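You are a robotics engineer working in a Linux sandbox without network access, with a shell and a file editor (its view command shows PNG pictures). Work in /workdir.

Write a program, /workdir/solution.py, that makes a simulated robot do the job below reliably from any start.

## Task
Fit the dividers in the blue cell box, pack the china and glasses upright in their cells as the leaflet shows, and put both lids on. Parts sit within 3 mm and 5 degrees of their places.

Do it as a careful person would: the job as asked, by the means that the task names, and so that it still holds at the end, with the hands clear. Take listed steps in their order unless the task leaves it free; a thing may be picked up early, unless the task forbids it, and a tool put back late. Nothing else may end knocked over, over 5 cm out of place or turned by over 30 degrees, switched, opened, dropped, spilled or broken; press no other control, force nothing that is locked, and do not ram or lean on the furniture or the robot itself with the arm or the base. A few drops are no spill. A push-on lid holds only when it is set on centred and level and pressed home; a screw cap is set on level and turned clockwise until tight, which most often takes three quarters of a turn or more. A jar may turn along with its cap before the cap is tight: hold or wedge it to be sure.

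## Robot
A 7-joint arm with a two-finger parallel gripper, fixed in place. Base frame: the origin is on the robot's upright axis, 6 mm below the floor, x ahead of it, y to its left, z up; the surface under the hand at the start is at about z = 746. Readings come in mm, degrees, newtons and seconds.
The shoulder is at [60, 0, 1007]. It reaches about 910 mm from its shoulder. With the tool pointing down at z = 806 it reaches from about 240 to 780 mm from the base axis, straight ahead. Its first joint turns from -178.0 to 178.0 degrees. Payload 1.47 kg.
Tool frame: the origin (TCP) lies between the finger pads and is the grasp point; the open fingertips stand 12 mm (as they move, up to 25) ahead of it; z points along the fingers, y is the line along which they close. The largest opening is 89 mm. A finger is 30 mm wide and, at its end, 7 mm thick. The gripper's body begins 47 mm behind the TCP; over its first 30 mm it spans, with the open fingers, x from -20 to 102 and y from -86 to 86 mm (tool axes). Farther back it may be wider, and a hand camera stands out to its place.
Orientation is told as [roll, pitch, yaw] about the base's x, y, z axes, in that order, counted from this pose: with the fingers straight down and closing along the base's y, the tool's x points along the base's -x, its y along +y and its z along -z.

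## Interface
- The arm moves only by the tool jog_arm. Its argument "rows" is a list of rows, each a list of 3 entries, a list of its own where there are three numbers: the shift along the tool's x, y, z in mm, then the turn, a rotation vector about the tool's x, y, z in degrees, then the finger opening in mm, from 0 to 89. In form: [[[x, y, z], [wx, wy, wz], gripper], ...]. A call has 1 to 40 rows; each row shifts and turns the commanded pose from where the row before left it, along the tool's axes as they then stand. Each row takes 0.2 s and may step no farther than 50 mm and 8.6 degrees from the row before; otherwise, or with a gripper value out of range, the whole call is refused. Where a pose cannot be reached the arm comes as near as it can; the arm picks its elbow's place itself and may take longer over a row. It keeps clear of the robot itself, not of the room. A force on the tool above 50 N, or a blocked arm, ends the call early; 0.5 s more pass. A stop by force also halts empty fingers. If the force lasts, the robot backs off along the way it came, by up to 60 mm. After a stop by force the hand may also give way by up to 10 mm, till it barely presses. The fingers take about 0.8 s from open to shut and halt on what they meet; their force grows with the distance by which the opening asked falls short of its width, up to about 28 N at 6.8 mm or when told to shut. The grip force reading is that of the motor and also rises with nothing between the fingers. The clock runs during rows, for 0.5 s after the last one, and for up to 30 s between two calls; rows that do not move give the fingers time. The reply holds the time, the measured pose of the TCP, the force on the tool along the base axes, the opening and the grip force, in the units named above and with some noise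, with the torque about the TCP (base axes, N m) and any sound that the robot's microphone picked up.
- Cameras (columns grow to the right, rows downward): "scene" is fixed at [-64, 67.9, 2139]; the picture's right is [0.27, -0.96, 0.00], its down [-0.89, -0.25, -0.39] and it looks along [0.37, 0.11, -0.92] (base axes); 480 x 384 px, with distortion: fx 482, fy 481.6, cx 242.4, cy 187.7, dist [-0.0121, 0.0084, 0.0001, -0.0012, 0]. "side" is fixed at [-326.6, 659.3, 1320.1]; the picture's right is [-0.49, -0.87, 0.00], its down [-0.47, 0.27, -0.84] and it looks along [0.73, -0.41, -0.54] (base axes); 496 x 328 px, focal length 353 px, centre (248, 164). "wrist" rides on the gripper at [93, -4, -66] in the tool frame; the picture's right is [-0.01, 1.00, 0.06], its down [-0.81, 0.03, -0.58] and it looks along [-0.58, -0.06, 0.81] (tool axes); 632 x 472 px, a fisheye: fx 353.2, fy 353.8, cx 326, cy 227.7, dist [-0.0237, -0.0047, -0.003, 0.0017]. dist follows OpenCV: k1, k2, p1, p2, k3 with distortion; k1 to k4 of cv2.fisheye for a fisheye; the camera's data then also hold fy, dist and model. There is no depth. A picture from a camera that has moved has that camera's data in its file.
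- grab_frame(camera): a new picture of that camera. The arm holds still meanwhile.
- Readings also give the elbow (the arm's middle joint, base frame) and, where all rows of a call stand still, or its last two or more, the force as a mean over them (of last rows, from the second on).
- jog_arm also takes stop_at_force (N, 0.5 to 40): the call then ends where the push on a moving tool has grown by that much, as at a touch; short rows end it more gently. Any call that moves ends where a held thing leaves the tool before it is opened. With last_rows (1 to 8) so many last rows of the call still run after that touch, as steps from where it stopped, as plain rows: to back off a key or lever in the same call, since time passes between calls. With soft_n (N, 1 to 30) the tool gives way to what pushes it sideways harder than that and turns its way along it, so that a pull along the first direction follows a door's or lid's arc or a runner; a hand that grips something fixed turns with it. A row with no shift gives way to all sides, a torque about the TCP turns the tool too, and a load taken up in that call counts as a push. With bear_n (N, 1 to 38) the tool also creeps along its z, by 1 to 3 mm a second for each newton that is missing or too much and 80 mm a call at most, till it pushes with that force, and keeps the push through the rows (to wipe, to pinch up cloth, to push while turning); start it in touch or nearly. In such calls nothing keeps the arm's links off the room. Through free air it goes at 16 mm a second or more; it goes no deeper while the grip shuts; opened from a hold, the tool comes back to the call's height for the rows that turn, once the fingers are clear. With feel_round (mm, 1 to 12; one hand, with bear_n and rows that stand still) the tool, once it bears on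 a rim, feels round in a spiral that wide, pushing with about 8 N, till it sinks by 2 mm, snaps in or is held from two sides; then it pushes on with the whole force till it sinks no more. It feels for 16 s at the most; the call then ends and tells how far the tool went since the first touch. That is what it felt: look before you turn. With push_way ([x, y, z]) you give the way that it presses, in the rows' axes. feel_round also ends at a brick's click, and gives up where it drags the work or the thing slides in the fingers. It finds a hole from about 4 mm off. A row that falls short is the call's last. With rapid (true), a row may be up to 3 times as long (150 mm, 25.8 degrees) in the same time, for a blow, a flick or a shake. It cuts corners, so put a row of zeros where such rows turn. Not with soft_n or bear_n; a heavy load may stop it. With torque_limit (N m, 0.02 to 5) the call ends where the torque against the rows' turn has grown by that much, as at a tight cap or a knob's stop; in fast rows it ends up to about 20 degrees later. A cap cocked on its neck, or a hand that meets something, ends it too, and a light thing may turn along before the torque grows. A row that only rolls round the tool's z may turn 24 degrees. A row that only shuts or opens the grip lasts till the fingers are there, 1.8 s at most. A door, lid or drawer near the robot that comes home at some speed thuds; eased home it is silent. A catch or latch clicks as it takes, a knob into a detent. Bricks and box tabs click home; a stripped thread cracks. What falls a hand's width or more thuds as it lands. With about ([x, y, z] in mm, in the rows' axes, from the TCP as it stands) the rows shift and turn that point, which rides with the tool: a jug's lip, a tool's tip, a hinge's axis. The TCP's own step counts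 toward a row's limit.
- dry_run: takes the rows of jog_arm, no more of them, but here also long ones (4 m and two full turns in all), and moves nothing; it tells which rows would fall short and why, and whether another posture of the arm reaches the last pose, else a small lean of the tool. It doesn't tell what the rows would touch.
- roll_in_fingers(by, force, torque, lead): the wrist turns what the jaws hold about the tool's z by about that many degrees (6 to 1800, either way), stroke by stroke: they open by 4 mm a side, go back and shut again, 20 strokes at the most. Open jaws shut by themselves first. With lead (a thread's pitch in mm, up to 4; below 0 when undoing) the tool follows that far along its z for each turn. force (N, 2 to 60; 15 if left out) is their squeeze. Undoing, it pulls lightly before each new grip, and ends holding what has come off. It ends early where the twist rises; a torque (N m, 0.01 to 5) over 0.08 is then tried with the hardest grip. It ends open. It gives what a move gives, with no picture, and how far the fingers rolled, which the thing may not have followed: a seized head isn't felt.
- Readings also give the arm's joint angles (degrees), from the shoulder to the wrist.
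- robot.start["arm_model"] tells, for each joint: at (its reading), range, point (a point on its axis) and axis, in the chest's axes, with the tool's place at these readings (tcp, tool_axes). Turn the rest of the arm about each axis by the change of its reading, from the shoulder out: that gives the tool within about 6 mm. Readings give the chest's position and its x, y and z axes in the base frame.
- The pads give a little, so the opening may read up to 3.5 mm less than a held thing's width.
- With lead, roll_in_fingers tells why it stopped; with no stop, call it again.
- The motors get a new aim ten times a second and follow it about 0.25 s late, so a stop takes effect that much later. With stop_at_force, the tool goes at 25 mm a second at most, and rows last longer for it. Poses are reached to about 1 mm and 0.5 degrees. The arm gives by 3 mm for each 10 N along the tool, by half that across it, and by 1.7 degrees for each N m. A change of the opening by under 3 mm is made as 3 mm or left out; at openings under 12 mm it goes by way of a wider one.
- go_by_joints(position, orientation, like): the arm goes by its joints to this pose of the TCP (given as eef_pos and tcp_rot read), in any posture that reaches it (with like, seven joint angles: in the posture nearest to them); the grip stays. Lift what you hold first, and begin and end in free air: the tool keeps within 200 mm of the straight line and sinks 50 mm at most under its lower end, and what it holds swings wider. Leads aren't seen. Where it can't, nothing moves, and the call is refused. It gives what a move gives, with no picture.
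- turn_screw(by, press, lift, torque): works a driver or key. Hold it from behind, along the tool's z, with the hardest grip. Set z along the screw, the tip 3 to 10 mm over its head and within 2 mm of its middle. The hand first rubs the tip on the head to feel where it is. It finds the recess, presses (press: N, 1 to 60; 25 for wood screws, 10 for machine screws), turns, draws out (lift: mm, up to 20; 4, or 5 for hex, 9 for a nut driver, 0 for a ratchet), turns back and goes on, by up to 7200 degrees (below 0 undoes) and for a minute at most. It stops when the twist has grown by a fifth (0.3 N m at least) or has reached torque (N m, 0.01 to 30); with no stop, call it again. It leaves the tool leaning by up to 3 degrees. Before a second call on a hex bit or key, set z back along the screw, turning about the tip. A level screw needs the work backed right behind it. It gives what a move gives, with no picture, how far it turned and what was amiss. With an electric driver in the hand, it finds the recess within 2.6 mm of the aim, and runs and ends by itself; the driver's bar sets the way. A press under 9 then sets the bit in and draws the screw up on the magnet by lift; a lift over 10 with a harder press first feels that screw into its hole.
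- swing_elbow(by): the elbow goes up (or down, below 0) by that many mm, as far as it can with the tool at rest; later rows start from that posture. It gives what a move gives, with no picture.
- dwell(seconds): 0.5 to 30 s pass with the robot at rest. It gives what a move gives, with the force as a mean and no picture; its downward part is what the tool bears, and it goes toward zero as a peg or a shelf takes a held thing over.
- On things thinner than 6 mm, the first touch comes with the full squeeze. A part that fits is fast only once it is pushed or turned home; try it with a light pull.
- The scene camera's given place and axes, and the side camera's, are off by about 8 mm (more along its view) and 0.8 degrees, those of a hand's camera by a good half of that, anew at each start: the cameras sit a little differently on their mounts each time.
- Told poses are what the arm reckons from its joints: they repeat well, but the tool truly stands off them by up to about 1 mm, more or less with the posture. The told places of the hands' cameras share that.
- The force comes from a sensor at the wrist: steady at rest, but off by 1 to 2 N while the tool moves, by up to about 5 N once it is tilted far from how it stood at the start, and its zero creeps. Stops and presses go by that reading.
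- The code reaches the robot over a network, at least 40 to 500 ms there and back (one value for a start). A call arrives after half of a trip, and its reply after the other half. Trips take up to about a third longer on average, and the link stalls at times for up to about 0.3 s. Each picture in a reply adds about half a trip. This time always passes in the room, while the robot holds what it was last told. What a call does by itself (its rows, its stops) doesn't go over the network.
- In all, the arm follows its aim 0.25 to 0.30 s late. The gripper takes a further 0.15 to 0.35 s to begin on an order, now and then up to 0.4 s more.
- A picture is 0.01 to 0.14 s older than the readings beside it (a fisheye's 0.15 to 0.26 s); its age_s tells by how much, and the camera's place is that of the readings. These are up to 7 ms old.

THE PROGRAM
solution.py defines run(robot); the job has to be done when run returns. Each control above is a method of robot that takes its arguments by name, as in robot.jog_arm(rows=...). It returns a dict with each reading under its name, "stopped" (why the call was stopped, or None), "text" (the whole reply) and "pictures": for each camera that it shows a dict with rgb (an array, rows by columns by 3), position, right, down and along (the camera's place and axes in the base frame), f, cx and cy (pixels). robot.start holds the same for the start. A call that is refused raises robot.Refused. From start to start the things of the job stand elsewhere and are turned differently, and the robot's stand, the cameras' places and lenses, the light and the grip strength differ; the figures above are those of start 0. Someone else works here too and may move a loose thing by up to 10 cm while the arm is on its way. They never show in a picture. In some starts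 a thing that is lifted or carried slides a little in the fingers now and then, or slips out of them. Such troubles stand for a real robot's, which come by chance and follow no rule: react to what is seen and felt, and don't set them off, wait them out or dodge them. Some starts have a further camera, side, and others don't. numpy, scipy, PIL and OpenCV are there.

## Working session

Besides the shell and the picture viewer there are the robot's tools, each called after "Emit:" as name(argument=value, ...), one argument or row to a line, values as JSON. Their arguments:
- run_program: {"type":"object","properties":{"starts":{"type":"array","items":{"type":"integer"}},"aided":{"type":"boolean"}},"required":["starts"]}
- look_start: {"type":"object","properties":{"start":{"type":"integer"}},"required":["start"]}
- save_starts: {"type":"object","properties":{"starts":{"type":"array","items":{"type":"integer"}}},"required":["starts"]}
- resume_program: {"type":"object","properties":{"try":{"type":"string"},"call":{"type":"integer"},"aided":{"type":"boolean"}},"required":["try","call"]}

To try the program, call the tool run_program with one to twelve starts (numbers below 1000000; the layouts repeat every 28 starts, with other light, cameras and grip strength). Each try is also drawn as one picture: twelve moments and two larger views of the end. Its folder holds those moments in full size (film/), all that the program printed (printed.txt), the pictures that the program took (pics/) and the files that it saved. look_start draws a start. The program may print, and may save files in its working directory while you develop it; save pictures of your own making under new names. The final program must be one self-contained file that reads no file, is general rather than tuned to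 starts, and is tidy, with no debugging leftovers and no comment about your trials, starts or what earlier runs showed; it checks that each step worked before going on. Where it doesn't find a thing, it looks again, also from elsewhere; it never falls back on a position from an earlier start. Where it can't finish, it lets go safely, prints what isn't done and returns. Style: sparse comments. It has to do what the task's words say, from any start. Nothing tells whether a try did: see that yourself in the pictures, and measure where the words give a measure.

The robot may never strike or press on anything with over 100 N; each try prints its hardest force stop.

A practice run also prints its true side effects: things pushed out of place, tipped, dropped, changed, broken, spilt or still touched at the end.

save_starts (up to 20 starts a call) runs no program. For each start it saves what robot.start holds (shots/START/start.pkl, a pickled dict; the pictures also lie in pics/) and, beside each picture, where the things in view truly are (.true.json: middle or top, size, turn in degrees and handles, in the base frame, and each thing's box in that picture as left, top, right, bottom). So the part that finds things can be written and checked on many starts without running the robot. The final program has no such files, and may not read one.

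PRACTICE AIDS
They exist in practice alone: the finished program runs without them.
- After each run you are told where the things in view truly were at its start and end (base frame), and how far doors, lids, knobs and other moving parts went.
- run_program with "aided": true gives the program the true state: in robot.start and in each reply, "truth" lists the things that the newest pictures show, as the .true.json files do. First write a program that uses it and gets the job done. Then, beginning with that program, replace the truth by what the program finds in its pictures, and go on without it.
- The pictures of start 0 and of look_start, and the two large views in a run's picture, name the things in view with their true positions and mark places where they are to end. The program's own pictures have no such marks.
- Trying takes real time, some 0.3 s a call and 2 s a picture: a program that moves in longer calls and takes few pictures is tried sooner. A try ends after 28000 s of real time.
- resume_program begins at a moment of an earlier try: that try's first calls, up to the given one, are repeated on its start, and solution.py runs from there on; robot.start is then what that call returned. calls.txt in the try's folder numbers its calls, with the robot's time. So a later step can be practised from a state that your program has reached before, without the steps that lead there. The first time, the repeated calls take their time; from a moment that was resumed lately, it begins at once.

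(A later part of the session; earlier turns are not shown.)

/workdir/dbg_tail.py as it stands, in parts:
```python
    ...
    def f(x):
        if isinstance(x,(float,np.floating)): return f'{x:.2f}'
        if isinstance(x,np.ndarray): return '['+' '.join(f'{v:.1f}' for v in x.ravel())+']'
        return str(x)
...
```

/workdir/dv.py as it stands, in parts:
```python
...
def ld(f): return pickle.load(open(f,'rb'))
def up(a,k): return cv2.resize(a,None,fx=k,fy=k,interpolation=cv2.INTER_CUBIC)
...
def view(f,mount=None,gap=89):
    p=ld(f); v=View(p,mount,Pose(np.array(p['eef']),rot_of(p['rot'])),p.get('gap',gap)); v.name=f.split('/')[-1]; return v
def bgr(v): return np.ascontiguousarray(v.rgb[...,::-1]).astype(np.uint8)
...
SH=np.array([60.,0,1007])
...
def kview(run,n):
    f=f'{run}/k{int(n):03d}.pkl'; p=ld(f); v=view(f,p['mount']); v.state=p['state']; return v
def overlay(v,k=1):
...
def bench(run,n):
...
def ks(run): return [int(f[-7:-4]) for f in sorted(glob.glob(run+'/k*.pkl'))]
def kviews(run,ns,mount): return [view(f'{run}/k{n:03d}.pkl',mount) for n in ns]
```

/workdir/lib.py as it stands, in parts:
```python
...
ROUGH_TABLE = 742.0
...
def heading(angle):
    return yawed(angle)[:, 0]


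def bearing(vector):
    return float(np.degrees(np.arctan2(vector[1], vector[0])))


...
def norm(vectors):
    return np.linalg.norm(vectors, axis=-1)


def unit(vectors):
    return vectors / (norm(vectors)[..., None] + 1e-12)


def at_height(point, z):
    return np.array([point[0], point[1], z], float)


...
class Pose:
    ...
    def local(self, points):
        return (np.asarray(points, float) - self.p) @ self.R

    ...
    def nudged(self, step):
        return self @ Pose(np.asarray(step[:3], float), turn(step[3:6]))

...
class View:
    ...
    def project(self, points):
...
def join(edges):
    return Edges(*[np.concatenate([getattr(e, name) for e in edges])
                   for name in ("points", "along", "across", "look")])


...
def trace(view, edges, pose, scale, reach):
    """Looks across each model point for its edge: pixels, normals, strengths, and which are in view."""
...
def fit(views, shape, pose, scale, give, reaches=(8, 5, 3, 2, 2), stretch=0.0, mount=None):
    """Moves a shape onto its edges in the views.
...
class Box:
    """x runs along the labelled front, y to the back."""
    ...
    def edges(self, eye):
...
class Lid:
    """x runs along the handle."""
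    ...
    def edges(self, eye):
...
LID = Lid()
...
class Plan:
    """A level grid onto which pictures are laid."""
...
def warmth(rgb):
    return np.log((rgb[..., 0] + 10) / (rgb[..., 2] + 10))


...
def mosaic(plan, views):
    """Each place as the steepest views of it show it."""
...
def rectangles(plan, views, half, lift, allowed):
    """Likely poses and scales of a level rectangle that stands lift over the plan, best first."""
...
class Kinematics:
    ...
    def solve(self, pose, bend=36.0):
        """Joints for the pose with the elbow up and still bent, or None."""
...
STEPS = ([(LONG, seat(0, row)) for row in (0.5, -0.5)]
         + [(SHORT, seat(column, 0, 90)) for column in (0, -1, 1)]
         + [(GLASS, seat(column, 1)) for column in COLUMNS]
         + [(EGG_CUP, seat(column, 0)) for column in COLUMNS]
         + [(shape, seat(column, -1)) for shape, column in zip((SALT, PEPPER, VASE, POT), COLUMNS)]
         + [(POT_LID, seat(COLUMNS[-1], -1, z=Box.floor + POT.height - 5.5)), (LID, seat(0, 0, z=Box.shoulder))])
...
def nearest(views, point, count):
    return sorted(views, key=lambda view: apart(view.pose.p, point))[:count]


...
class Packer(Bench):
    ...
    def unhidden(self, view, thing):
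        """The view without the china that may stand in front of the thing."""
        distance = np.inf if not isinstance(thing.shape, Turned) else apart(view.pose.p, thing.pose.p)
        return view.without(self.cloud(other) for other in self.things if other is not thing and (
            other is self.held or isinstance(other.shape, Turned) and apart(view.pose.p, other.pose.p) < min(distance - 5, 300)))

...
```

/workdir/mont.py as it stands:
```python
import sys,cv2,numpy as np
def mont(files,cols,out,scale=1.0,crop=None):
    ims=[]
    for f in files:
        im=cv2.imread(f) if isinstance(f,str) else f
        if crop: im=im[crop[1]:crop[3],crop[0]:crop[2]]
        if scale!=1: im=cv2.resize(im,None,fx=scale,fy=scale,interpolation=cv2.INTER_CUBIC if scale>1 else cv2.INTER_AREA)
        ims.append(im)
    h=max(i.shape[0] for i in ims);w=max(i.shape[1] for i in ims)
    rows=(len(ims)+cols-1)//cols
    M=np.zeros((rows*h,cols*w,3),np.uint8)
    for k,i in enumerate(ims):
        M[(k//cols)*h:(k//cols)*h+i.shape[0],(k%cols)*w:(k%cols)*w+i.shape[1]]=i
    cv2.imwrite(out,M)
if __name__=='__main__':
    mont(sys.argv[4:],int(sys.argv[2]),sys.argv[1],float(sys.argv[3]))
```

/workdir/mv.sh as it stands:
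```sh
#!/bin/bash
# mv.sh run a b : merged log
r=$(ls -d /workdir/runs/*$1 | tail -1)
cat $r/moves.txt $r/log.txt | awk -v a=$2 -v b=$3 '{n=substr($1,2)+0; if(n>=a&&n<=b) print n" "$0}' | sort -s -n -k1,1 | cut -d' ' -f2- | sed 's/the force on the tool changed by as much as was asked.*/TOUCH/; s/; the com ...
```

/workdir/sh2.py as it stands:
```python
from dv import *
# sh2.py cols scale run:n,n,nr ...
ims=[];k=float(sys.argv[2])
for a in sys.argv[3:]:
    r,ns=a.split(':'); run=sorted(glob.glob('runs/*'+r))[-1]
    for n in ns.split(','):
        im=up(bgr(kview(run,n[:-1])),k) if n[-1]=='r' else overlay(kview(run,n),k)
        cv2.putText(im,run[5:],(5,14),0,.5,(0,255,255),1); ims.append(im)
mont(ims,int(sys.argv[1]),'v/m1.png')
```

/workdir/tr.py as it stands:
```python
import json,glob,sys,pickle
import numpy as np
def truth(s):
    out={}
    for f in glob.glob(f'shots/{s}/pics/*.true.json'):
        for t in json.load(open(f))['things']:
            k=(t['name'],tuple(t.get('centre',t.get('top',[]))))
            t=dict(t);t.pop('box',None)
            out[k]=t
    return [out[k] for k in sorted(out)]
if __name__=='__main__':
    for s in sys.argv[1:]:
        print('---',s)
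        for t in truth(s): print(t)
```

View /workdir/v/m1.png

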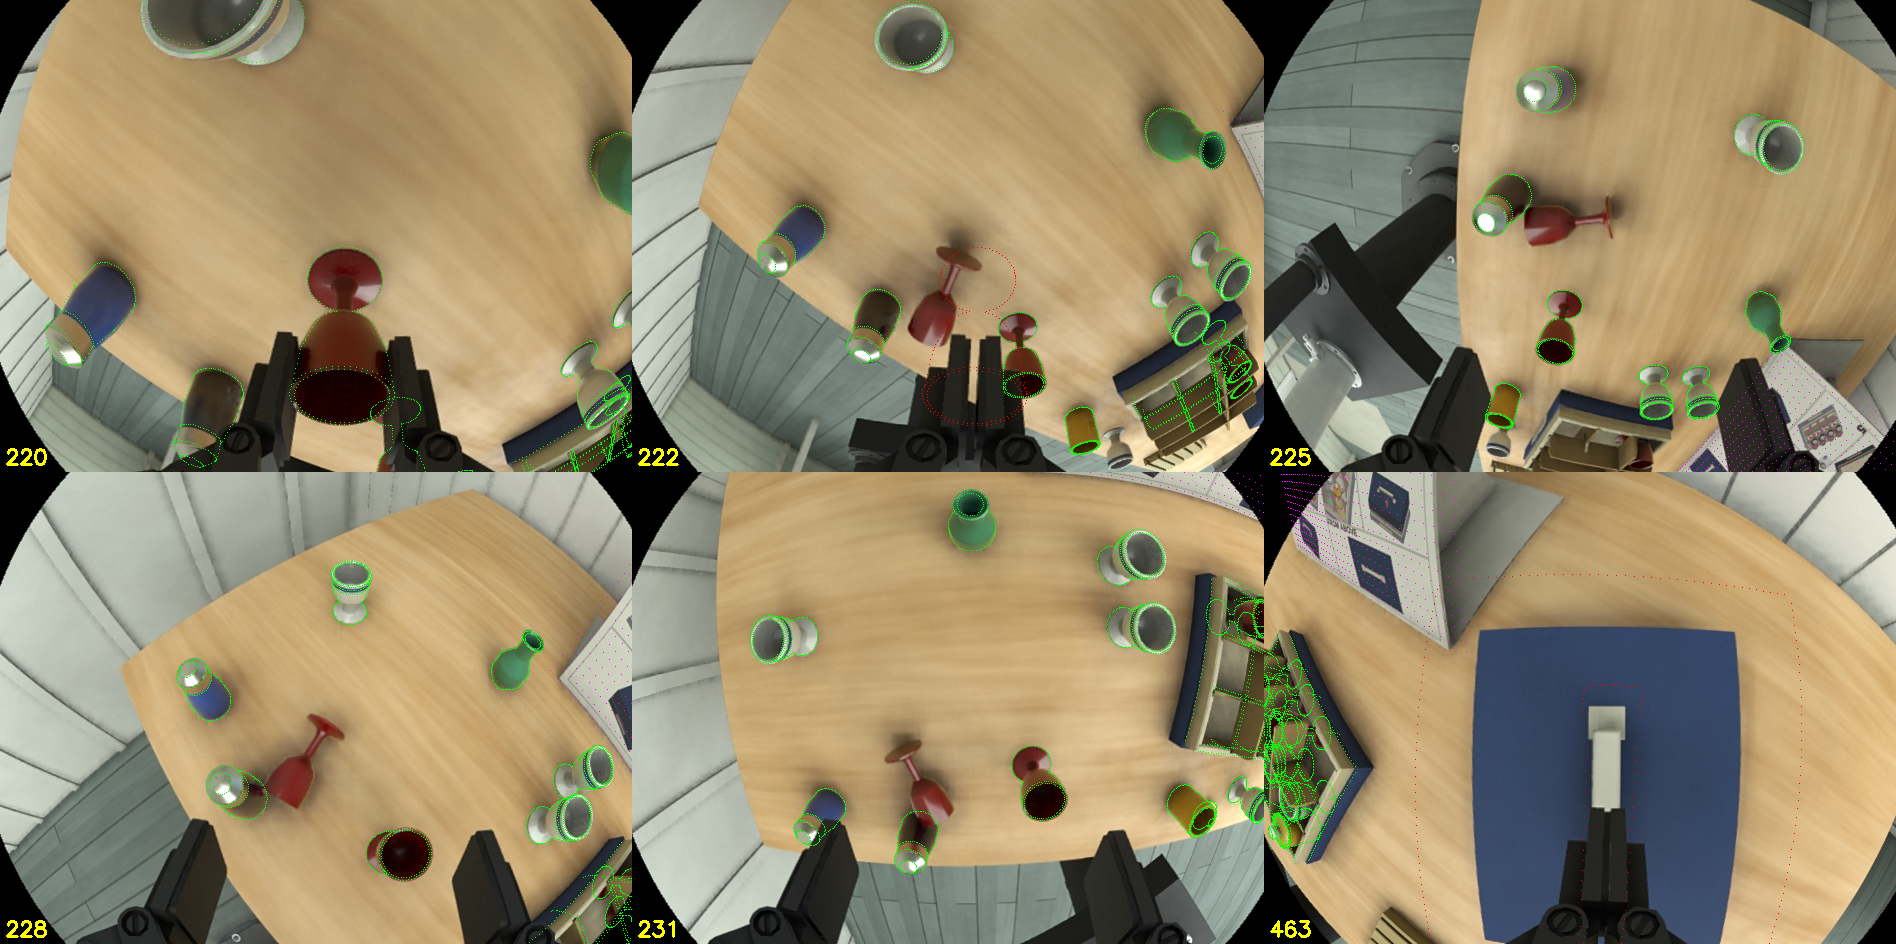

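```bash
cd /workdir && python3 sh2.py 3 1 012_start31:334,336 012_start32:46,68 012_start33:72,75 && ./mv.sh 012_start33 68 78 150 | grep " t=" && echo ok
```

```text
#68 t=110.5 [404.1,416.7,881.4] [-0.2,-0.2,-50.3] F=[0.8,-0.2,0.0] T=[0.04,0.11,0.0] gap=4.0 gf=25.4 q=[40,19,12,108,-5,54,-76.0]  
#69 t=111.5 [404.3,416.5,881.4] [-0.2,-0.2,-50.3] F=[0.8,-0.3,-0.1] T=[0.05,0.11,0.0] gap=4.0 gf=25.4 q=[40,19,12,108,-5,54,-76.0]  
#71 t=113.0 [405.1,417.2,832.7] [-0.1,-0.2,-50.3] F=[0.2,-0.4,0.1] T=[0.06,0.02,0.01] gap=4.0 gf=25.5 q=[40,23,11,110,-6,47,-75.0]  
#73 t=114.2 [405.6,416.5,833.0] [-0.1,0.3,-50.3] F=[0,-0.2,-0.4] T=[0.04,0,0.0] gap=4.0 gf=25.8 q=[40,23,11,110,-6,47,-76.0]  
#74 t=116.0 [405.7,417.6,826.3] [0.1,0.2,-50.3] F=[0,-0.4,-0.3] T=[0.06,0,-0.01] gap=4.0 gf=25.9 q=[40,24,11,110,-6,46,-75.0] row 6: TOUCH
#76 t=117.7 [405.6,416.2,826.1] [0.1,0.2,-50.3] F=[0,-0.2,-0.3] T=[0.02,0,0.0] gap=13.9 gf=0.0 q=[40,24,11,111,-6,46,-75.0]  
#77 t=119.1 [405.6,416,876.2] [0.1,0.2,-50.3] F=[0.2,-0.2,-0.5] T=[0.04,0.04,-0.01] gap=13.9 gf=0.1 q=[39,19,12,108,-5,53,-76.0]  
#78 t=121.3 [405.6,416,876.2] [0.1,0.3,-50.3] F=[0.3,-0.2,-0.5] T=[0.03,0.04,-0.01] gap=88.8 gf=0.1 q=[39,19,12,108,-5,53,-76.0]  
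ok
```

View /workdir/v/m1.png

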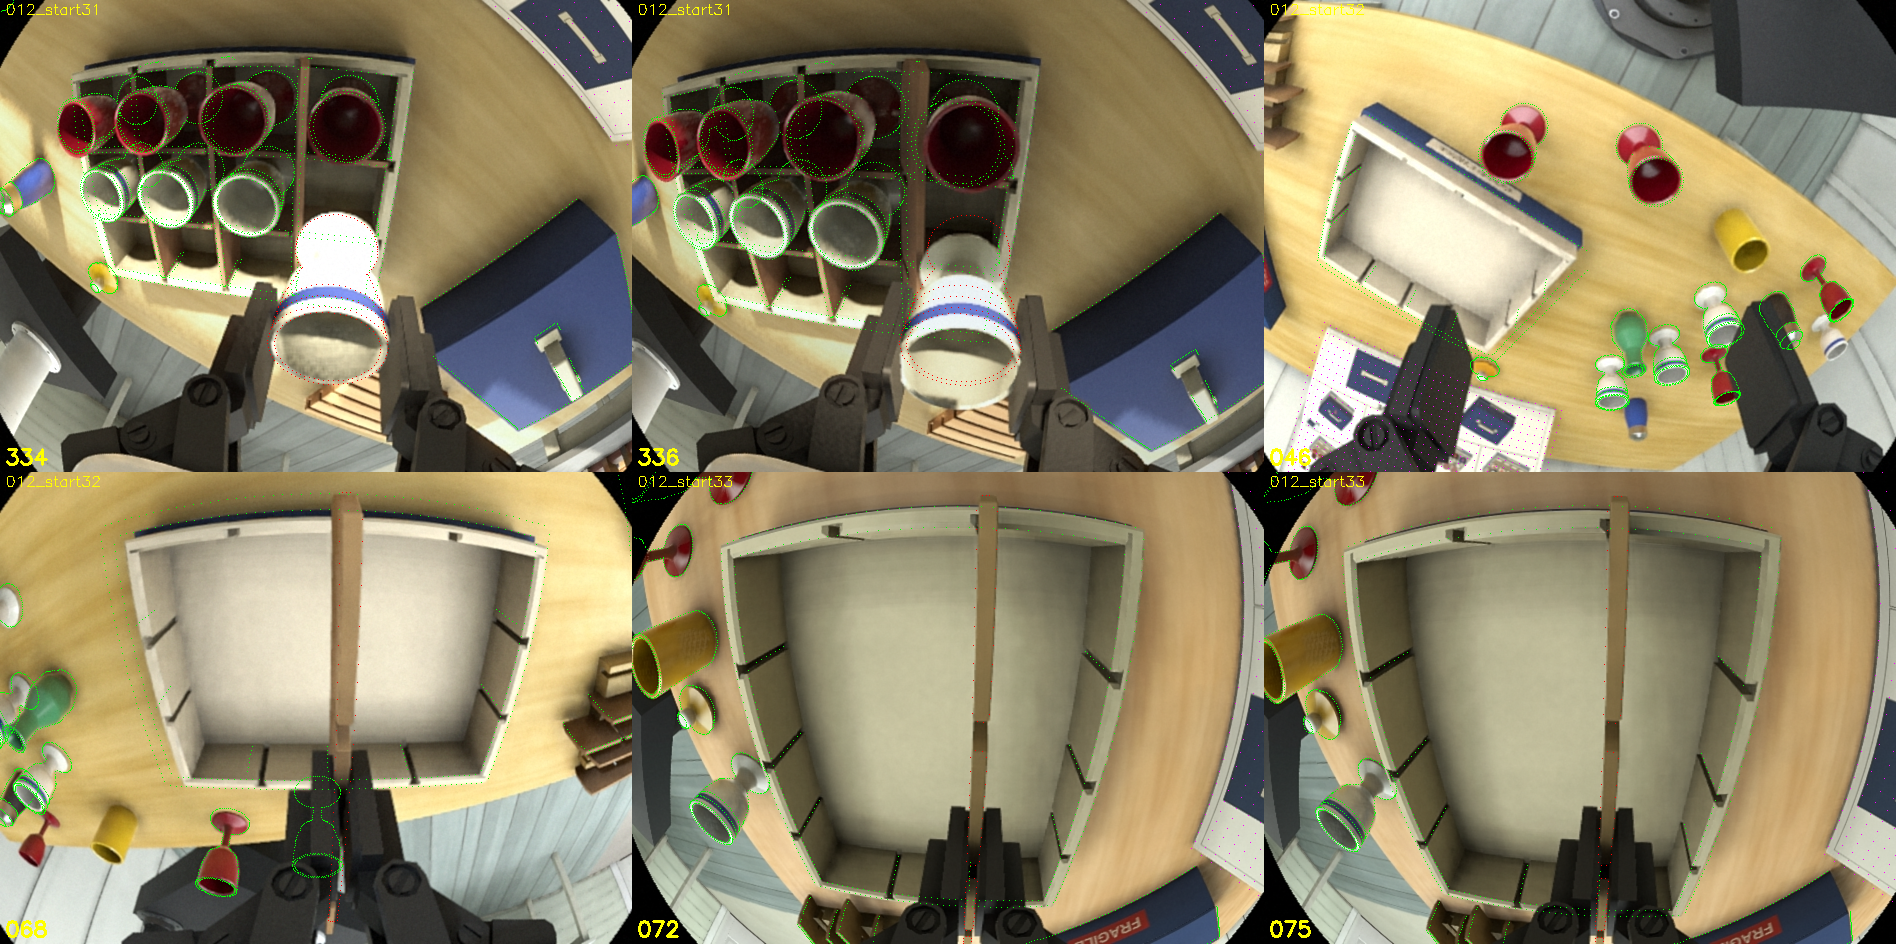

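```bash
cd /workdir && for s in 28 29 30 31 33; do grep lowered runs/012_start$s/log.txt | awk '{printf "%s ", $5}'; echo; done; grep -h "^#[0-9]* box \[[0-9]\{3\}" runs/012_*/log.txt; cat > zm.py <<'E'
from dv import *
# zm.py cols zoom run:n:x:y:half[:o]
ims=[];k=float(sys.argv[2])
for a in sys.argv[3:]:
    r,n,x,y,h,*o=a.split(':'); run=sorted(glob.glob('runs/*'+r))[-1]; v=kview(run,n); x,y,h=int(x),int(y),int(h)
    im=overlay(v,k) if o else up(bgr(v),k)
    im=cv2.copyMakeBorder(im,*[int(h*k)]*4,cv2.BORDER_CONSTANT)
    ims.append((255*(im[int(y*k):int((y+2*h)*k),int(x*k):int((x+2*h)*k)]/255.)**.7).astype(np.uint8))
mont(ims,int(sys.argv[1]),'v/m1.png')
E
python3 zm.py 4 5 012_start33:75:350:55:40 012_start33:75:195:62:40 012_start33:75:105:195:40 012_start33:75:490:200:40 012_start33:75:258:415:40 012_start33:75:335:430:40 012_start33:79:345:110:40 012_start33:79:335:390:40
```

```text
-0.3] 0.5] 0.3] 4.4] 0.4] 1.6] 0.9] 0.5] 0.7] 1.6] -0.0] -0.1] -1.1] 1.0] 0.5] 0.6] -1.3] -1.4] 1.0] 
0.1] 0.3] -0.2] -0.4] 2.1] 1.6] 2.2] 0.1] -1.1] -0.6] -0.7] -0.1] -3.2] -3.2] 0.1] -1.0] -3.4] 
0.0] 33.2] -0.0] 41.3] 0.1] 17.5] 43.3] 1.9] 1.0] -0.8] -0.7] 1.0] -0.3] -2.3] 1.0] 1.9] -7.0] 
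0.4] -0.1] 0.6] -0.2] 35.9] 1.7] 2.2] 1.6] 25.1] -0.2] -0.7] 24.0] 0.5] -2.5] -2.7] 0.3] -1.1] -1.7] 
41.6] -0.4] 36.3] 37.1] 36.8] 24.3] 23.0] 25.9] 33.6] 25.8] 24.6] 23.3] 23.3] 5.4] 0.7] 5.0] -1.5] 8.6] 
#43 box [483.5 254.2 745.6] 156.20 1.00 [0.3 0.9 -1.5 -0.2 0.3 -0.1] 0.90
#43 box [429.0 329.8 732.2] 149.95 1.01 [0.7 2.6 -0.4 -0.5 0.5 -0.1] 0.91
#42 box [529.3 340.3 734.5] 149.02 1.04 [-1.3 -5.8 2.6 -0.4 0.5 0.0] 0.84
#42 box [576.6 222.8 734.0] 165.93 1.00 [-5.4 2.3 1.2 -0.2 0.1 0.0] 0.85
#43 box [459.8 318.2 728.7] 135.17 1.06 [-0.7 1.2 2.1 0.1 0.3 -0.3] 0.50
#43 box [383.9 399.8 731.5] 129.68 1.00 [-0.7 -4.0 1.5 0.0 -0.2 -0.4] 0.91
```

View /workdir/v/m1.png

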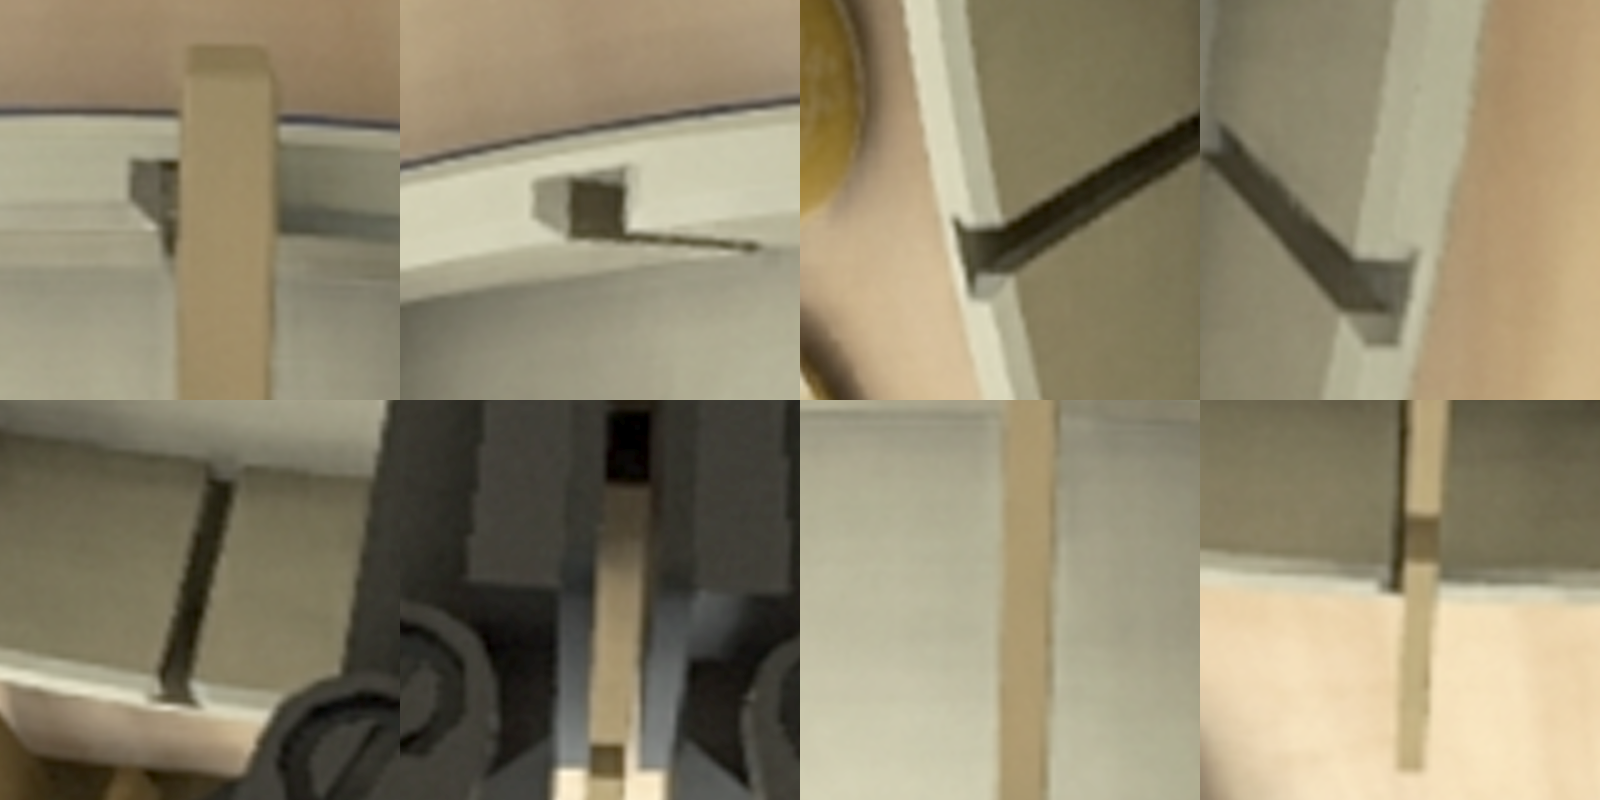

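```bash
cd /workdir && cat > t17.py <<'E'
from dv import *
import re
for s in (28,29,30,31,33):
    run=f'runs/012_start{s}'; K=ks(run)
    low=[(int(l.split()[0][1:]),l.split()[4]) for l in open(run+'/log.txt') if 'lowered' in l][:5]
    for i,(n,z) in enumerate(low):
        out=f'{s} {i} z={z:6s}'
        for k in (n-2,n+1):
            b=bench(run,k); v=kview(run,k); t=b.held; b.box.shape=Box(i==0)
            fb=fit([b.unhidden(v,b.box)],b.box.shape,b.box.pose,b.scale,[4,4,1.5,.4,.4,2],(7,5,3,2,2))
            fd=fit([v],t.shape,v.hand@b.grip,b.scale,[2,1,1,0,1,0.3],(6,4,3,2,2))
            seat=STEPS[i][1]; G=fb.pose@Pose(seat.p*b.scale,seat.R)
            e=G.local(fd.pose(np.array([[-1,0,0],[1,0,0]])*t.shape.end*b.scale))
            out+=f' | x {e[:,0].mean():5.1f} y {e[:,1]} z {e[:,2].round(1)} q {fb.quality:.2f} {fd.quality:.2f}'
        print(out)
E
python3 t17.py
```

```text
28 0 z=-0.3]  | x   0.5 y [-0.46 -0.11] z [48.1 48.6] q 0.87 0.76 | x   0.5 y [ 0.21 -0.15] z [-0.2  0. ] q 0.88 0.83
28 1 z=0.5]   | x   0.3 y [-1.22  0.35] z [47.7 47.3] q 0.96 0.78 | x   0.2 y [ 0.21 -0.32] z [0.3 0.9] q 0.94 0.81
28 2 z=0.3]   | x  -0.4 y [-0.23 -0.07] z [48.7 48.7] q 0.91 0.54 | x  -0.5 y [0.07 0.3 ] z [ 0.4 -0.2] q 0.90 0.85
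28 3 z=4.4]   | x  -0.0 y [-0.78 -0.65] z [48.2 47.5] q 0.92 0.92 | x  -2.1 y [-0.81 -0.75] z [5.  4.8] q 0.90 0.82
28 4 z=0.4]   | x  -0.1 y [-0.77 -0.69] z [47.7 47.8] q 0.93 0.69 | x  -0.3 y [-0.21 -0.06] z [1.1 0.7] q 0.93 0.77
29 0 z=0.1]   | x   0.1 y [-0.52 -1.88] z [49.1 47.9] q 0.91 0.87 | x  -0.0 y [-0.11 -0.15] z [-0.  -0.8] q 0.86 0.87
29 1 z=0.3]   | x   0.0 y [-1.2   0.42] z [47.3 47.1] q 0.96 0.85 | x  -0.3 y [-0.12  0.43] z [-0.4  0.4] q 0.95 0.84
29 2 z=-0.2]  | x  -0.2 y [0.54 0.87] z [48.1 48.4] q 0.92 0.86 | x   0.8 y [0.26 0.74] z [-0.5 -0.1] q 0.87 0.92
29 3 z=-0.4]  | x   0.5 y [ 0.24 -0.19] z [48.3 48.3] q 0.86 0.85 | x   0.5 y [-0.22  0.52] z [-1.  -0.3] q 0.85 0.95Traceback (most recent call last):
  File "/workdir/t17.py", line 13, in <module>
    e=G.local(fd.pose(np.array([[-1,0,0],[1,0,0]])*t.shape.end*b.scale))
                                                   ^^^^^^^^^^^
AttributeError: 'Turned' object has no attribute 'end'
```

```bash
cd /workdir && sed -i 's/for s in (28,29,30,31,33)/for s in (30,31,33)/' t17.py && python3 t17.py; n=$(grep lowered runs/012_start30/log.txt | sed -n 2p | cut -d' ' -f1 | tr -d '#'); ./mv.sh 012_start30 $((n-3)) $n 150 | grep t=;  n=$(grep lowered runs/012_start31/log.txt | sed -n 5p | cut -d' ' -f1 | tr -d '#'); ./mv.sh 012_start31 $((n-3)) $n 150 | grep t=
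```

```text
30 0 z=0.0]   | x   0.4 y [-0.91 -0.58] z [50.3 50.1] q 0.78 0.75 | x  -0.6 y [0.17 1.27] z [-0.4  0. ] q 0.78 0.77
30 1 z=33.2]  | x   0.1 y [-0.42 -1.13] z [49.6 49.5] q 0.94 0.59 | x   1.7 y [-0.21  0.03] z [34.4 32.2] q 0.94 0.46
30 2 z=-0.0]  | x  -0.0 y [-0.52 -0.99] z [49.5 49.8] q 0.86 0.53 | x  -0.5 y [0.64 0.24] z [-0.3 -0.3] q 0.90 0.81
30 3 z=41.3]  | x   1.2 y [-1.12 -2.12] z [49.4 48.8] q 0.83 0.51 | x   2.0 y [-1.45 -1.45] z [42.2 41.7] q 0.79 0.55
30 4 z=0.1]   | x   0.1 y [-0.64 -0.23] z [49.4 49.8] q 0.73 0.58 | x   0.1 y [0.51 0.34] z [0.8 0.8] q 0.69 0.86
31 0 z=0.4]   | x  -0.1 y [-0.29  0.35] z [49.  48.9] q 0.81 0.78 | x  -0.0 y [-0.17 -0.79] z [ 0.2 -0.1] q 0.83 0.75
31 1 z=-0.1]  | x   0.6 y [0.21 0.69] z [48.2 47.9] q 0.94 0.70 | x   0.3 y [0.17 0.13] z [ 0.1 -0.2] q 0.81 0.84
31 2 z=0.6]   | x  -0.5 y [-0.42  0.22] z [48.9 49.1] q 0.95 0.88 | x  -1.0 y [-0.14  0.22] z [0.3 0.2] q 0.94 0.87
31 3 z=-0.2]  | x  -0.5 y [ 0.52 -0.22] z [48.9 48.3] q 0.88 0.93 | x  -0.5 y [-0.8  -0.43] z [ 0.2 -0.2] q 0.90 0.95
31 4 z=35.9]  | x   1.4 y [-0.65 -0.3 ] z [47.1 48.1] q 0.95 0.92 | x   2.6 y [ 0.28 -1.29] z [36.5 36.5] q 0.94 0.89
33 0 z=41.6]  | x  -0.4 y [0.77 0.65] z [48.3 47.4] q 0.88 0.91 | x  -2.5 y [2.87 1.11] z [41.8 41.6] q 0.90 0.91
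33 1 z=-0.4]  | x   0.1 y [ 0.26 -0.25] z [47.1 47.7] q 0.85 0.91 | x  -0.3 y [-0.5  -0.04] z [-0.3  0.1] q 0.74 0.77
33 2 z=36.3]  | x   0.7 y [1.67 1.43] z [48.4 48.7] q 0.80 0.91 | x   2.2 y [1.27 1.54] z [36.3 36.4] q 0.76 0.90
33 3 z=37.1]  | x   0.6 y [ 1.27 -0.  ] z [47.5 47.9] q 0.76 0.84 | x   1.2 y [0.51 1.15] z [37.5 37.3] q 0.69 0.80
33 4 z=36.8]  | x   1.5 y [2.34 0.18] z [48.2 47.7] q 0.58 0.91 | x   2.7 y [0.64 0.57] z [34.9 33.5] q 0.52 0.91
#91 t=151.4 [513.6,314.6,839.5] [0,-0.1,149.3] F=[0.5,-0.2,-0.2] T=[0.03,0.08,-0.02] gap=4.1 gf=23.8 q=[55,26,-23,107,13,50,57.0]  
#93 t=152.8 [513.8,315.7,839.9] [0.5,-0.2,149.8] F=[0.7,-0.3,-0.1] T=[0.03,0.09,-0.01] gap=4.1 gf=24.1 q=[55,26,-22,106,12,51,57.0]  
#94 t=155.5 [514.8,315.5,823.1] [0.1,-0.4,149.7] F=[1.5,-1.1,0.6] T=[0.07,0.16,0.03] gap=4.1 gf=23.6 q=[54,28,-22,107,14,48,56.0] row 10: TOUCH
#157 t=272.9 [629.4,210.6,836.6] [0.2,0.1,-104.2] F=[0,0.6,0.0] T=[-0.07,0,0.0] gap=4.0 gf=25.7 q=[11,34,11,92,-8,54,-51.0]  
#159 t=274.6 [629.5,210.6,837.8] [0.2,0.1,-103.7] F=[0,0.5,0.0] T=[-0.06,0,-0.01] gap=4.0 gf=25.7 q=[11,34,11,92,-8,54,-51.0]  
#160 t=277.0 [629.8,211.2,824.8] [0.2,0.1,-103.7] F=[-0.2,0.3,0.5] T=[-0.05,-0.01,0.01] gap=4.0 gf=25.8 q=[12,36,11,92,-8,53,-51.0] row 8: TOUCH
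```

```bash
cd /workdir && nproc && cat > t18.py <<'E'
from dv import *
from multiprocessing import Pool
def data(run):
    if os.path.exists(run+'/s1.pkl'):
        return [view(f) for f in sorted(glob.glob(run+'/s[0-9].pkl'))],[view(f) for f in sorted(glob.glob(run+'/[cf][0-9].pkl'))]
    K=ks(run); n=int(open(run+'/log.txt').readline().split()[0][1:])
    V=kviews(run,[k for k in K if k<=n],np.zeros(6)); return V[:7],V[7:]
def job(run):
    V,C=data(run)
    az=np.mean([bearing(v.pose.p-SH) for v in V])
    plan=Plan(at_height(SH+650*heading(az),ROUGH_TABLE),(480,850),4,az)
    picture,seen=mosaic(plan,V); warm=warmth(picture)
    out=run[5:]
    rs=rectangles(plan,V,(110,83),48,seen&(warm>np.percentile(warm[seen],10)))
    allf=[]
    for pose,sc in rs[:2]:
        fs=[fit(nearest(V,pose.p,3),Box(),pose,s,[20,20,15,0,0,5],(10,8,6,4,3,2),0.03) for s in (0.95,1.0,1.05,1.1)]
        out+=f' [{sc}] '+' '.join(f'{f.scale:.2f}/{f.quality:.2f}' for f in fs); allf+=fs
    b=max(allf,key=lambda f:f.quality)
    fs=[fit(C+nearest(V,b.pose.p,3),Box(),b.pose,s,[10,10,10,0,0,3],(10,7,5,3,2,2,2),0.05,np.zeros(6)) for s in (b.scale,b.scale-.04,b.scale+.04)]
    return out+' CAL '+' '.join(f'{f.scale:.3f}/{f.quality:.2f}' for f in fs)
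if __name__=='__main__':
    for o in Pool(4).map(job,sorted(glob.glob('runs/009_*')+glob.glob('runs/012_*'))): print(o)
E
OMP_NUM_THREADS=1 python3 t18.py
```

```text
2
009_start0 [1.04] 1.00/0.87 1.00/0.88 1.00/0.87 1.08/0.41 [0.96] 0.95/0.24 0.96/0.24 0.97/0.22 1.00/0.17 CAL 1.000/0.87 1.000/0.87 1.000/0.87
009_start1 [1.04] 1.01/0.90 1.01/0.90 1.01/0.90 1.09/0.57 [1.12] 1.01/0.40 1.04/0.32 1.04/0.32 1.06/0.26 CAL 1.010/0.88 1.009/0.88 1.010/0.88
009_start10 [1.04] 1.01/0.58 1.01/0.58 1.01/0.58 1.01/0.59 [1.04] 0.96/0.33 0.98/0.32 1.01/0.30 1.04/0.31 CAL 1.004/0.91 1.004/0.91 1.004/0.91
009_start11 [1.04] 0.97/0.78 0.97/0.78 0.97/0.78 1.07/0.35 [1.12] 0.93/0.17 0.99/0.22 1.10/0.22 1.09/0.22 CAL 0.971/0.88 0.970/0.88 0.971/0.88
009_start2 [1.04] 1.03/0.74 1.03/0.74 1.03/0.74 1.04/0.74 [1.12] 1.00/0.15 1.03/0.21 1.03/0.18 1.11/0.22 CAL 1.039/0.88 1.039/0.88 1.039/0.88
009_start3 [1.04] 0.99/0.75 0.99/0.75 0.99/0.75 1.06/0.43 [1.12] 0.93/0.09 1.03/0.13 1.06/0.12 1.12/0.10 CAL 0.998/0.88 0.998/0.88 0.998/0.88
009_start4 [1.04] 0.98/0.83 0.98/0.83 1.05/0.51 1.05/0.51 [0.96] 0.98/0.19 1.00/0.19 1.02/0.19 1.02/0.19 CAL 0.994/0.88 0.994/0.88 0.994/0.88
009_start5 [1.04] 1.00/0.79 1.00/0.79 1.00/0.79 1.09/0.53 [0.96] 0.95/0.37 0.96/0.36 0.96/0.39 1.08/0.25 CAL 0.999/0.85 0.999/0.85 0.999/0.85
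009_start6 [1.04] 1.03/0.56 1.03/0.56 1.03/0.56 1.03/0.56 [0.96] 0.94/0.26 0.94/0.19 1.00/0.18 1.04/0.16 CAL 1.037/0.88 1.037/0.88 1.037/0.88
009_start7 [1.04] 1.03/0.83 1.03/0.83 1.03/0.83 1.03/0.83 [1.12] 0.95/0.20 0.95/0.20 1.08/0.20 1.10/0.33 CAL 1.034/0.85 1.034/0.85 1.034/0.85
009_start8 [1.04] 1.00/0.83 1.00/0.83 1.00/0.83 1.00/0.83 [1.12] 0.99/0.32 1.08/0.33 1.09/0.33 1.12/0.33 CAL 0.997/0.83 0.997/0.83 0.997/0.83
009_start9 [1.12] 1.07/0.61 1.08/0.88 1.08/0.88 1.08/0.88 [1.12] 1.02/0.14 1.05/0.16 1.07/0.17 1.11/0.17 CAL 1.079/0.90 1.079/0.90 1.079/0.90
012_start28 [1.04] 1.00/0.82 1.00/0.82 1.00/0.82 1.00/0.82 [1.12] 0.90/0.24 1.04/0.27 1.10/0.23 1.10/0.23 CAL 0.999/0.90 0.999/0.90 0.999/0.90
012_start29 [1.04] 1.00/0.65 1.00/0.65 1.00/0.65 1.06/0.41 [1.12] 0.95/0.16 1.01/0.17 1.05/0.16 1.07/0.15 CAL 1.007/0.91 1.007/0.91 1.007/0.91
012_start30 [1.04] 1.04/0.79 1.04/0.79 1.04/0.79 1.04/0.79 [1.12] 0.96/0.14 1.00/0.16 1.03/0.16 1.13/0.21 CAL 1.041/0.84 1.041/0.84 1.041/0.83
012_start31 [1.04] 1.00/0.77 1.00/0.77 1.00/0.77 1.08/0.49 [1.04] 1.02/0.12 1.05/0.13 1.07/0.13 1.06/0.13 CAL 0.998/0.85 0.998/0.85 0.998/0.85
012_start32 [1.04] 0.99/0.73 0.99/0.73 1.06/0.51 1.06/0.51 [0.96] 0.94/0.23 0.95/0.25 0.99/0.22 1.05/0.17 CAL 0.995/0.91 0.995/0.91 0.995/0.91
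012_start33 [1.04] 1.01/0.89 1.01/0.89 1.01/0.88 1.09/0.48 [0.96] 0.95/0.28 0.99/0.36 0.99/0.29 1.01/0.24 CAL 1.003/0.91 1.003/0.91 1.003/0.91
```

```bash
cd /workdir && python3 sh2.py 2 1.5 012_start29:434,437 012_start28:483,486 2>&1 | tail -1; ls runs/012_start28 | tail -12 | tr '\n' ' '; ls runs/012_start29 | grep k4[34]| tr '\n' ' '
```

```text
FileNotFoundError: [Errno 2] No such file or directory: 'runs/012_start28/k483.pkl'
k467.pkl k469.pkl k472.pkl k476.pkl k481.pkl k486.pkl log.txt moves.txt pics printed.txt solution.py start.pkl k431.pkl k434.pkl k437.pkl k440.pkl k444.pkl k447.pkl 
```

```bash
cd /workdir && python3 sh2.py 2 1.5 012_start29:434,440 012_start28:481,460
```

```text
(no output)
```

View /workdir/v/m1.png

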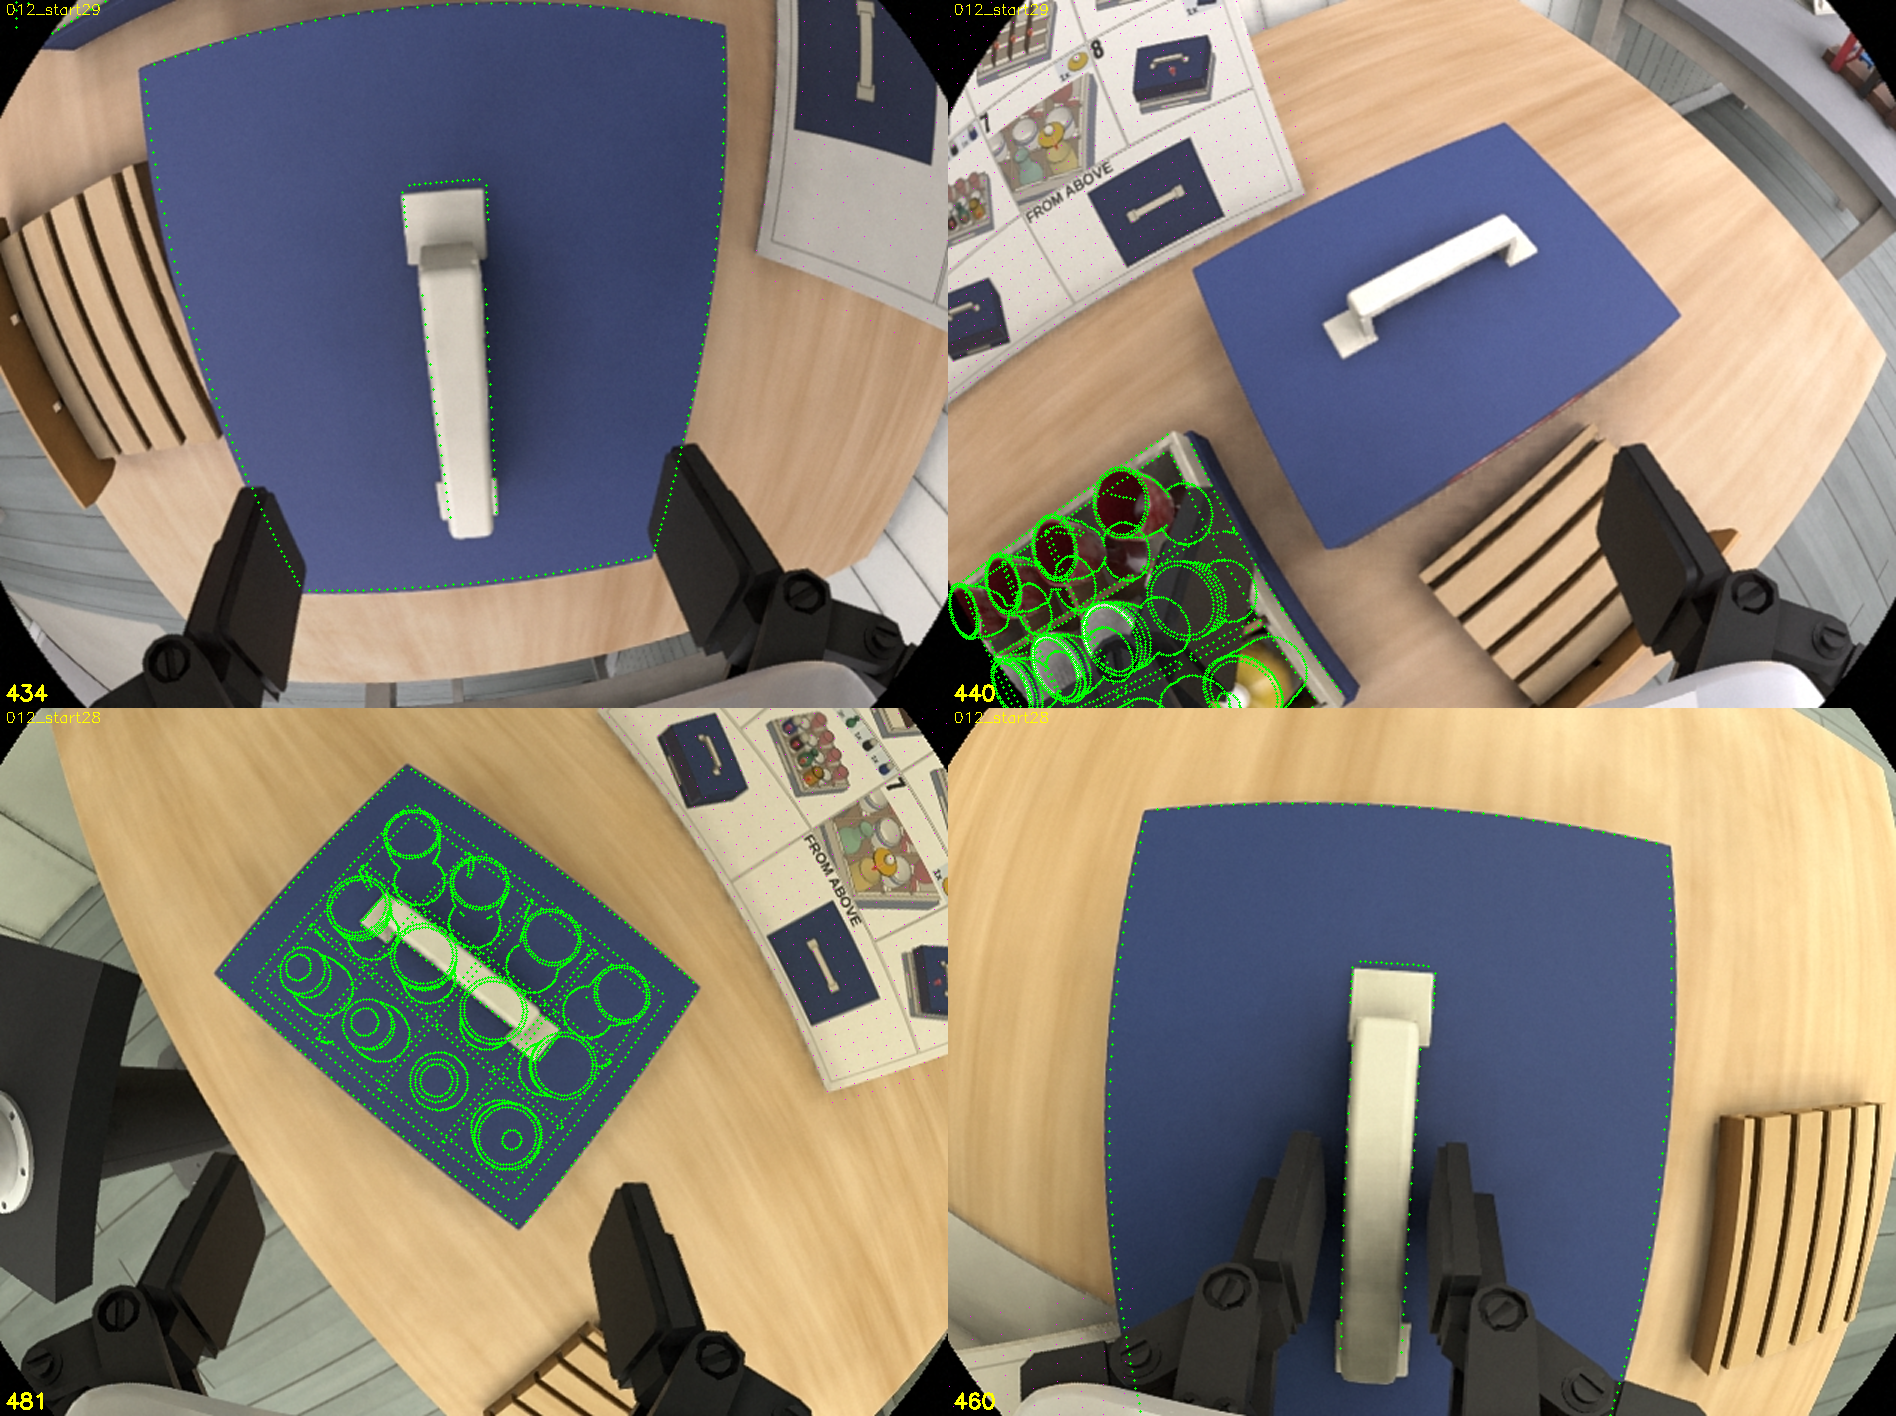

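```bash
cd /workdir && cat > refine.py <<'E'
from dv import *
from scipy.spatial import cKDTree
def resid(v,shape,pose,sc,pix,nor,look):
    e=shape.edges(pose.local(v.pose.p)/sc); P=pose(e.points*sc); uv=v.project(P)
    al=unit(v.project(P+e.along@pose.R.T)-uv); n=al[:,::-1]*[1,-1]
    side=np.sum((v.project(P+e.across@pose.R.T)-uv)*n,-1); n*=np.where(side<0,-1,1)[:,None]
    _,i=cKDTree(np.c_[e.points*2,n*6]).query(np.c_[look*2,nor*6])
    return np.sum((uv[i]-pix)*unit(n[i]+nor),-1)
def refine(make,th0,sig,groups,give,its=(5,4,3,2,2)):
    th0=np.array(th0,float); th=th0.copy(); sig=np.array(sig,float); give=np.array(give,float); fr=np.flatnonzero(give)
    st=[np.zeros(6) for g in groups]
    for reach in its:
        shape=make(th); var=[make(th+0.1*np.eye(len(th))[k]) for k in range(len(th))]
        H=np.diag(1/sig**2)*20; b=-(th-th0)/sig**2*20; keep=[]; Q=[]
        for g,(v,p0,sc) in enumerate(groups):
            pose=p0.nudged(st[g]); e=shape.edges(pose.local(v.pose.p)/sc)
            pix,nor,s,vis=trace(v,e,pose,sc,reach); a=(pix,nor,e.points)
            r=resid(v,shape,pose,sc,*a)
            J=np.array([(resid(v,sh,pose,sc,*a)-r)/0.1 for sh in var]).T.clip(-5,5)
            K=np.array([(resid(v,shape,p0.nudged(st[g]+0.01*np.eye(6)[k]),sc,*a)-r)/0.01 for k in fr]).T.clip(-15,15)
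            w=s/(1+(r/(0.4*reach))**2)**2
            A=np.linalg.inv((K.T*w)@K+np.diag(4/give[fr]**2)); B=(K.T*w)@J; c=-(K.T*w)@r-4*st[g][fr]/give[fr]**2
            H+=(J.T*w)@J-B.T@A@B; b+=-(J.T*w)@r-B.T@A@c; keep.append((A,B,c)); Q.append(np.sum(s*np.exp(-.5*r**2))/max(vis.sum(),20))
        d=np.linalg.solve(H,b); th+=d
        for g,(A,B,c) in enumerate(keep): st[g][fr]+=A@(c-B@d)
    print('n',len(groups),'q %.2f min %.2f'%(np.mean(Q),np.min(Q)),'pose mean',np.mean(st,0),'sd',np.std(st,0))
    return th
E
cat > t19.py <<'E'
from refine import *
def make(t):
    l=Lid(); l.half=tuple(t[:2]); l.height=t[2]; l.bar=(48.,t[3]); l.bar_bottom,l.bar_top=t[4:6]; l.foot=tuple(t[6:8]); return l
t0=[116.7,89.7,60.3,8,78,86,63,12]
G=[]
for run in sorted(glob.glob('runs/01[12]_*')):
    if '32' in run: continue
    K=ks(run); b=bench(run,K[18]); lid=[t for t in b.things if t.shape is LID][0]
    mount=b.arm.mount; vs=[]
    for k in K:
        p=ld(f'{run}/k{k:03d}.pkl'); 
        if any(n=='box lid' and (pk or h) for n,_,_,pk,h in p['state']['things']): break
        d=norm(np.array(p['position'])-lid.pose.p)
        if d<260 or (d<520 and k<60): vs.append(k)
    vs=[vs[i] for i in sorted(set(np.linspace(0,len(vs)-1,16).astype(int)))]
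    V=kviews(run,vs,mount); f=fit(V,make(t0),lid.pose,b.scale,[4,4,0,0,0,1])
    for v in V:
        g=fit([v],make(t0),f.pose,b.scale,[2,2,1,0,0,1],(4,2))
        if g.quality>0.4 and g.seen>0.5: G.append((v,f.pose,b.scale))
print(refine(make,t0,[2]*8,G,[1,1,.7,.1,.1,.2]))
E
python3 t19.py
```

```text
n 35 q 0.96 min 0.87 pose mean [ 0.02  0.13  0.04 -0.01  0.01 -0.02] sd [0.31 0.26 0.32 0.02 0.01 0.03]
[116.99  90.14  60.04   7.58  78.15  86.72  63.53  11.62]
```

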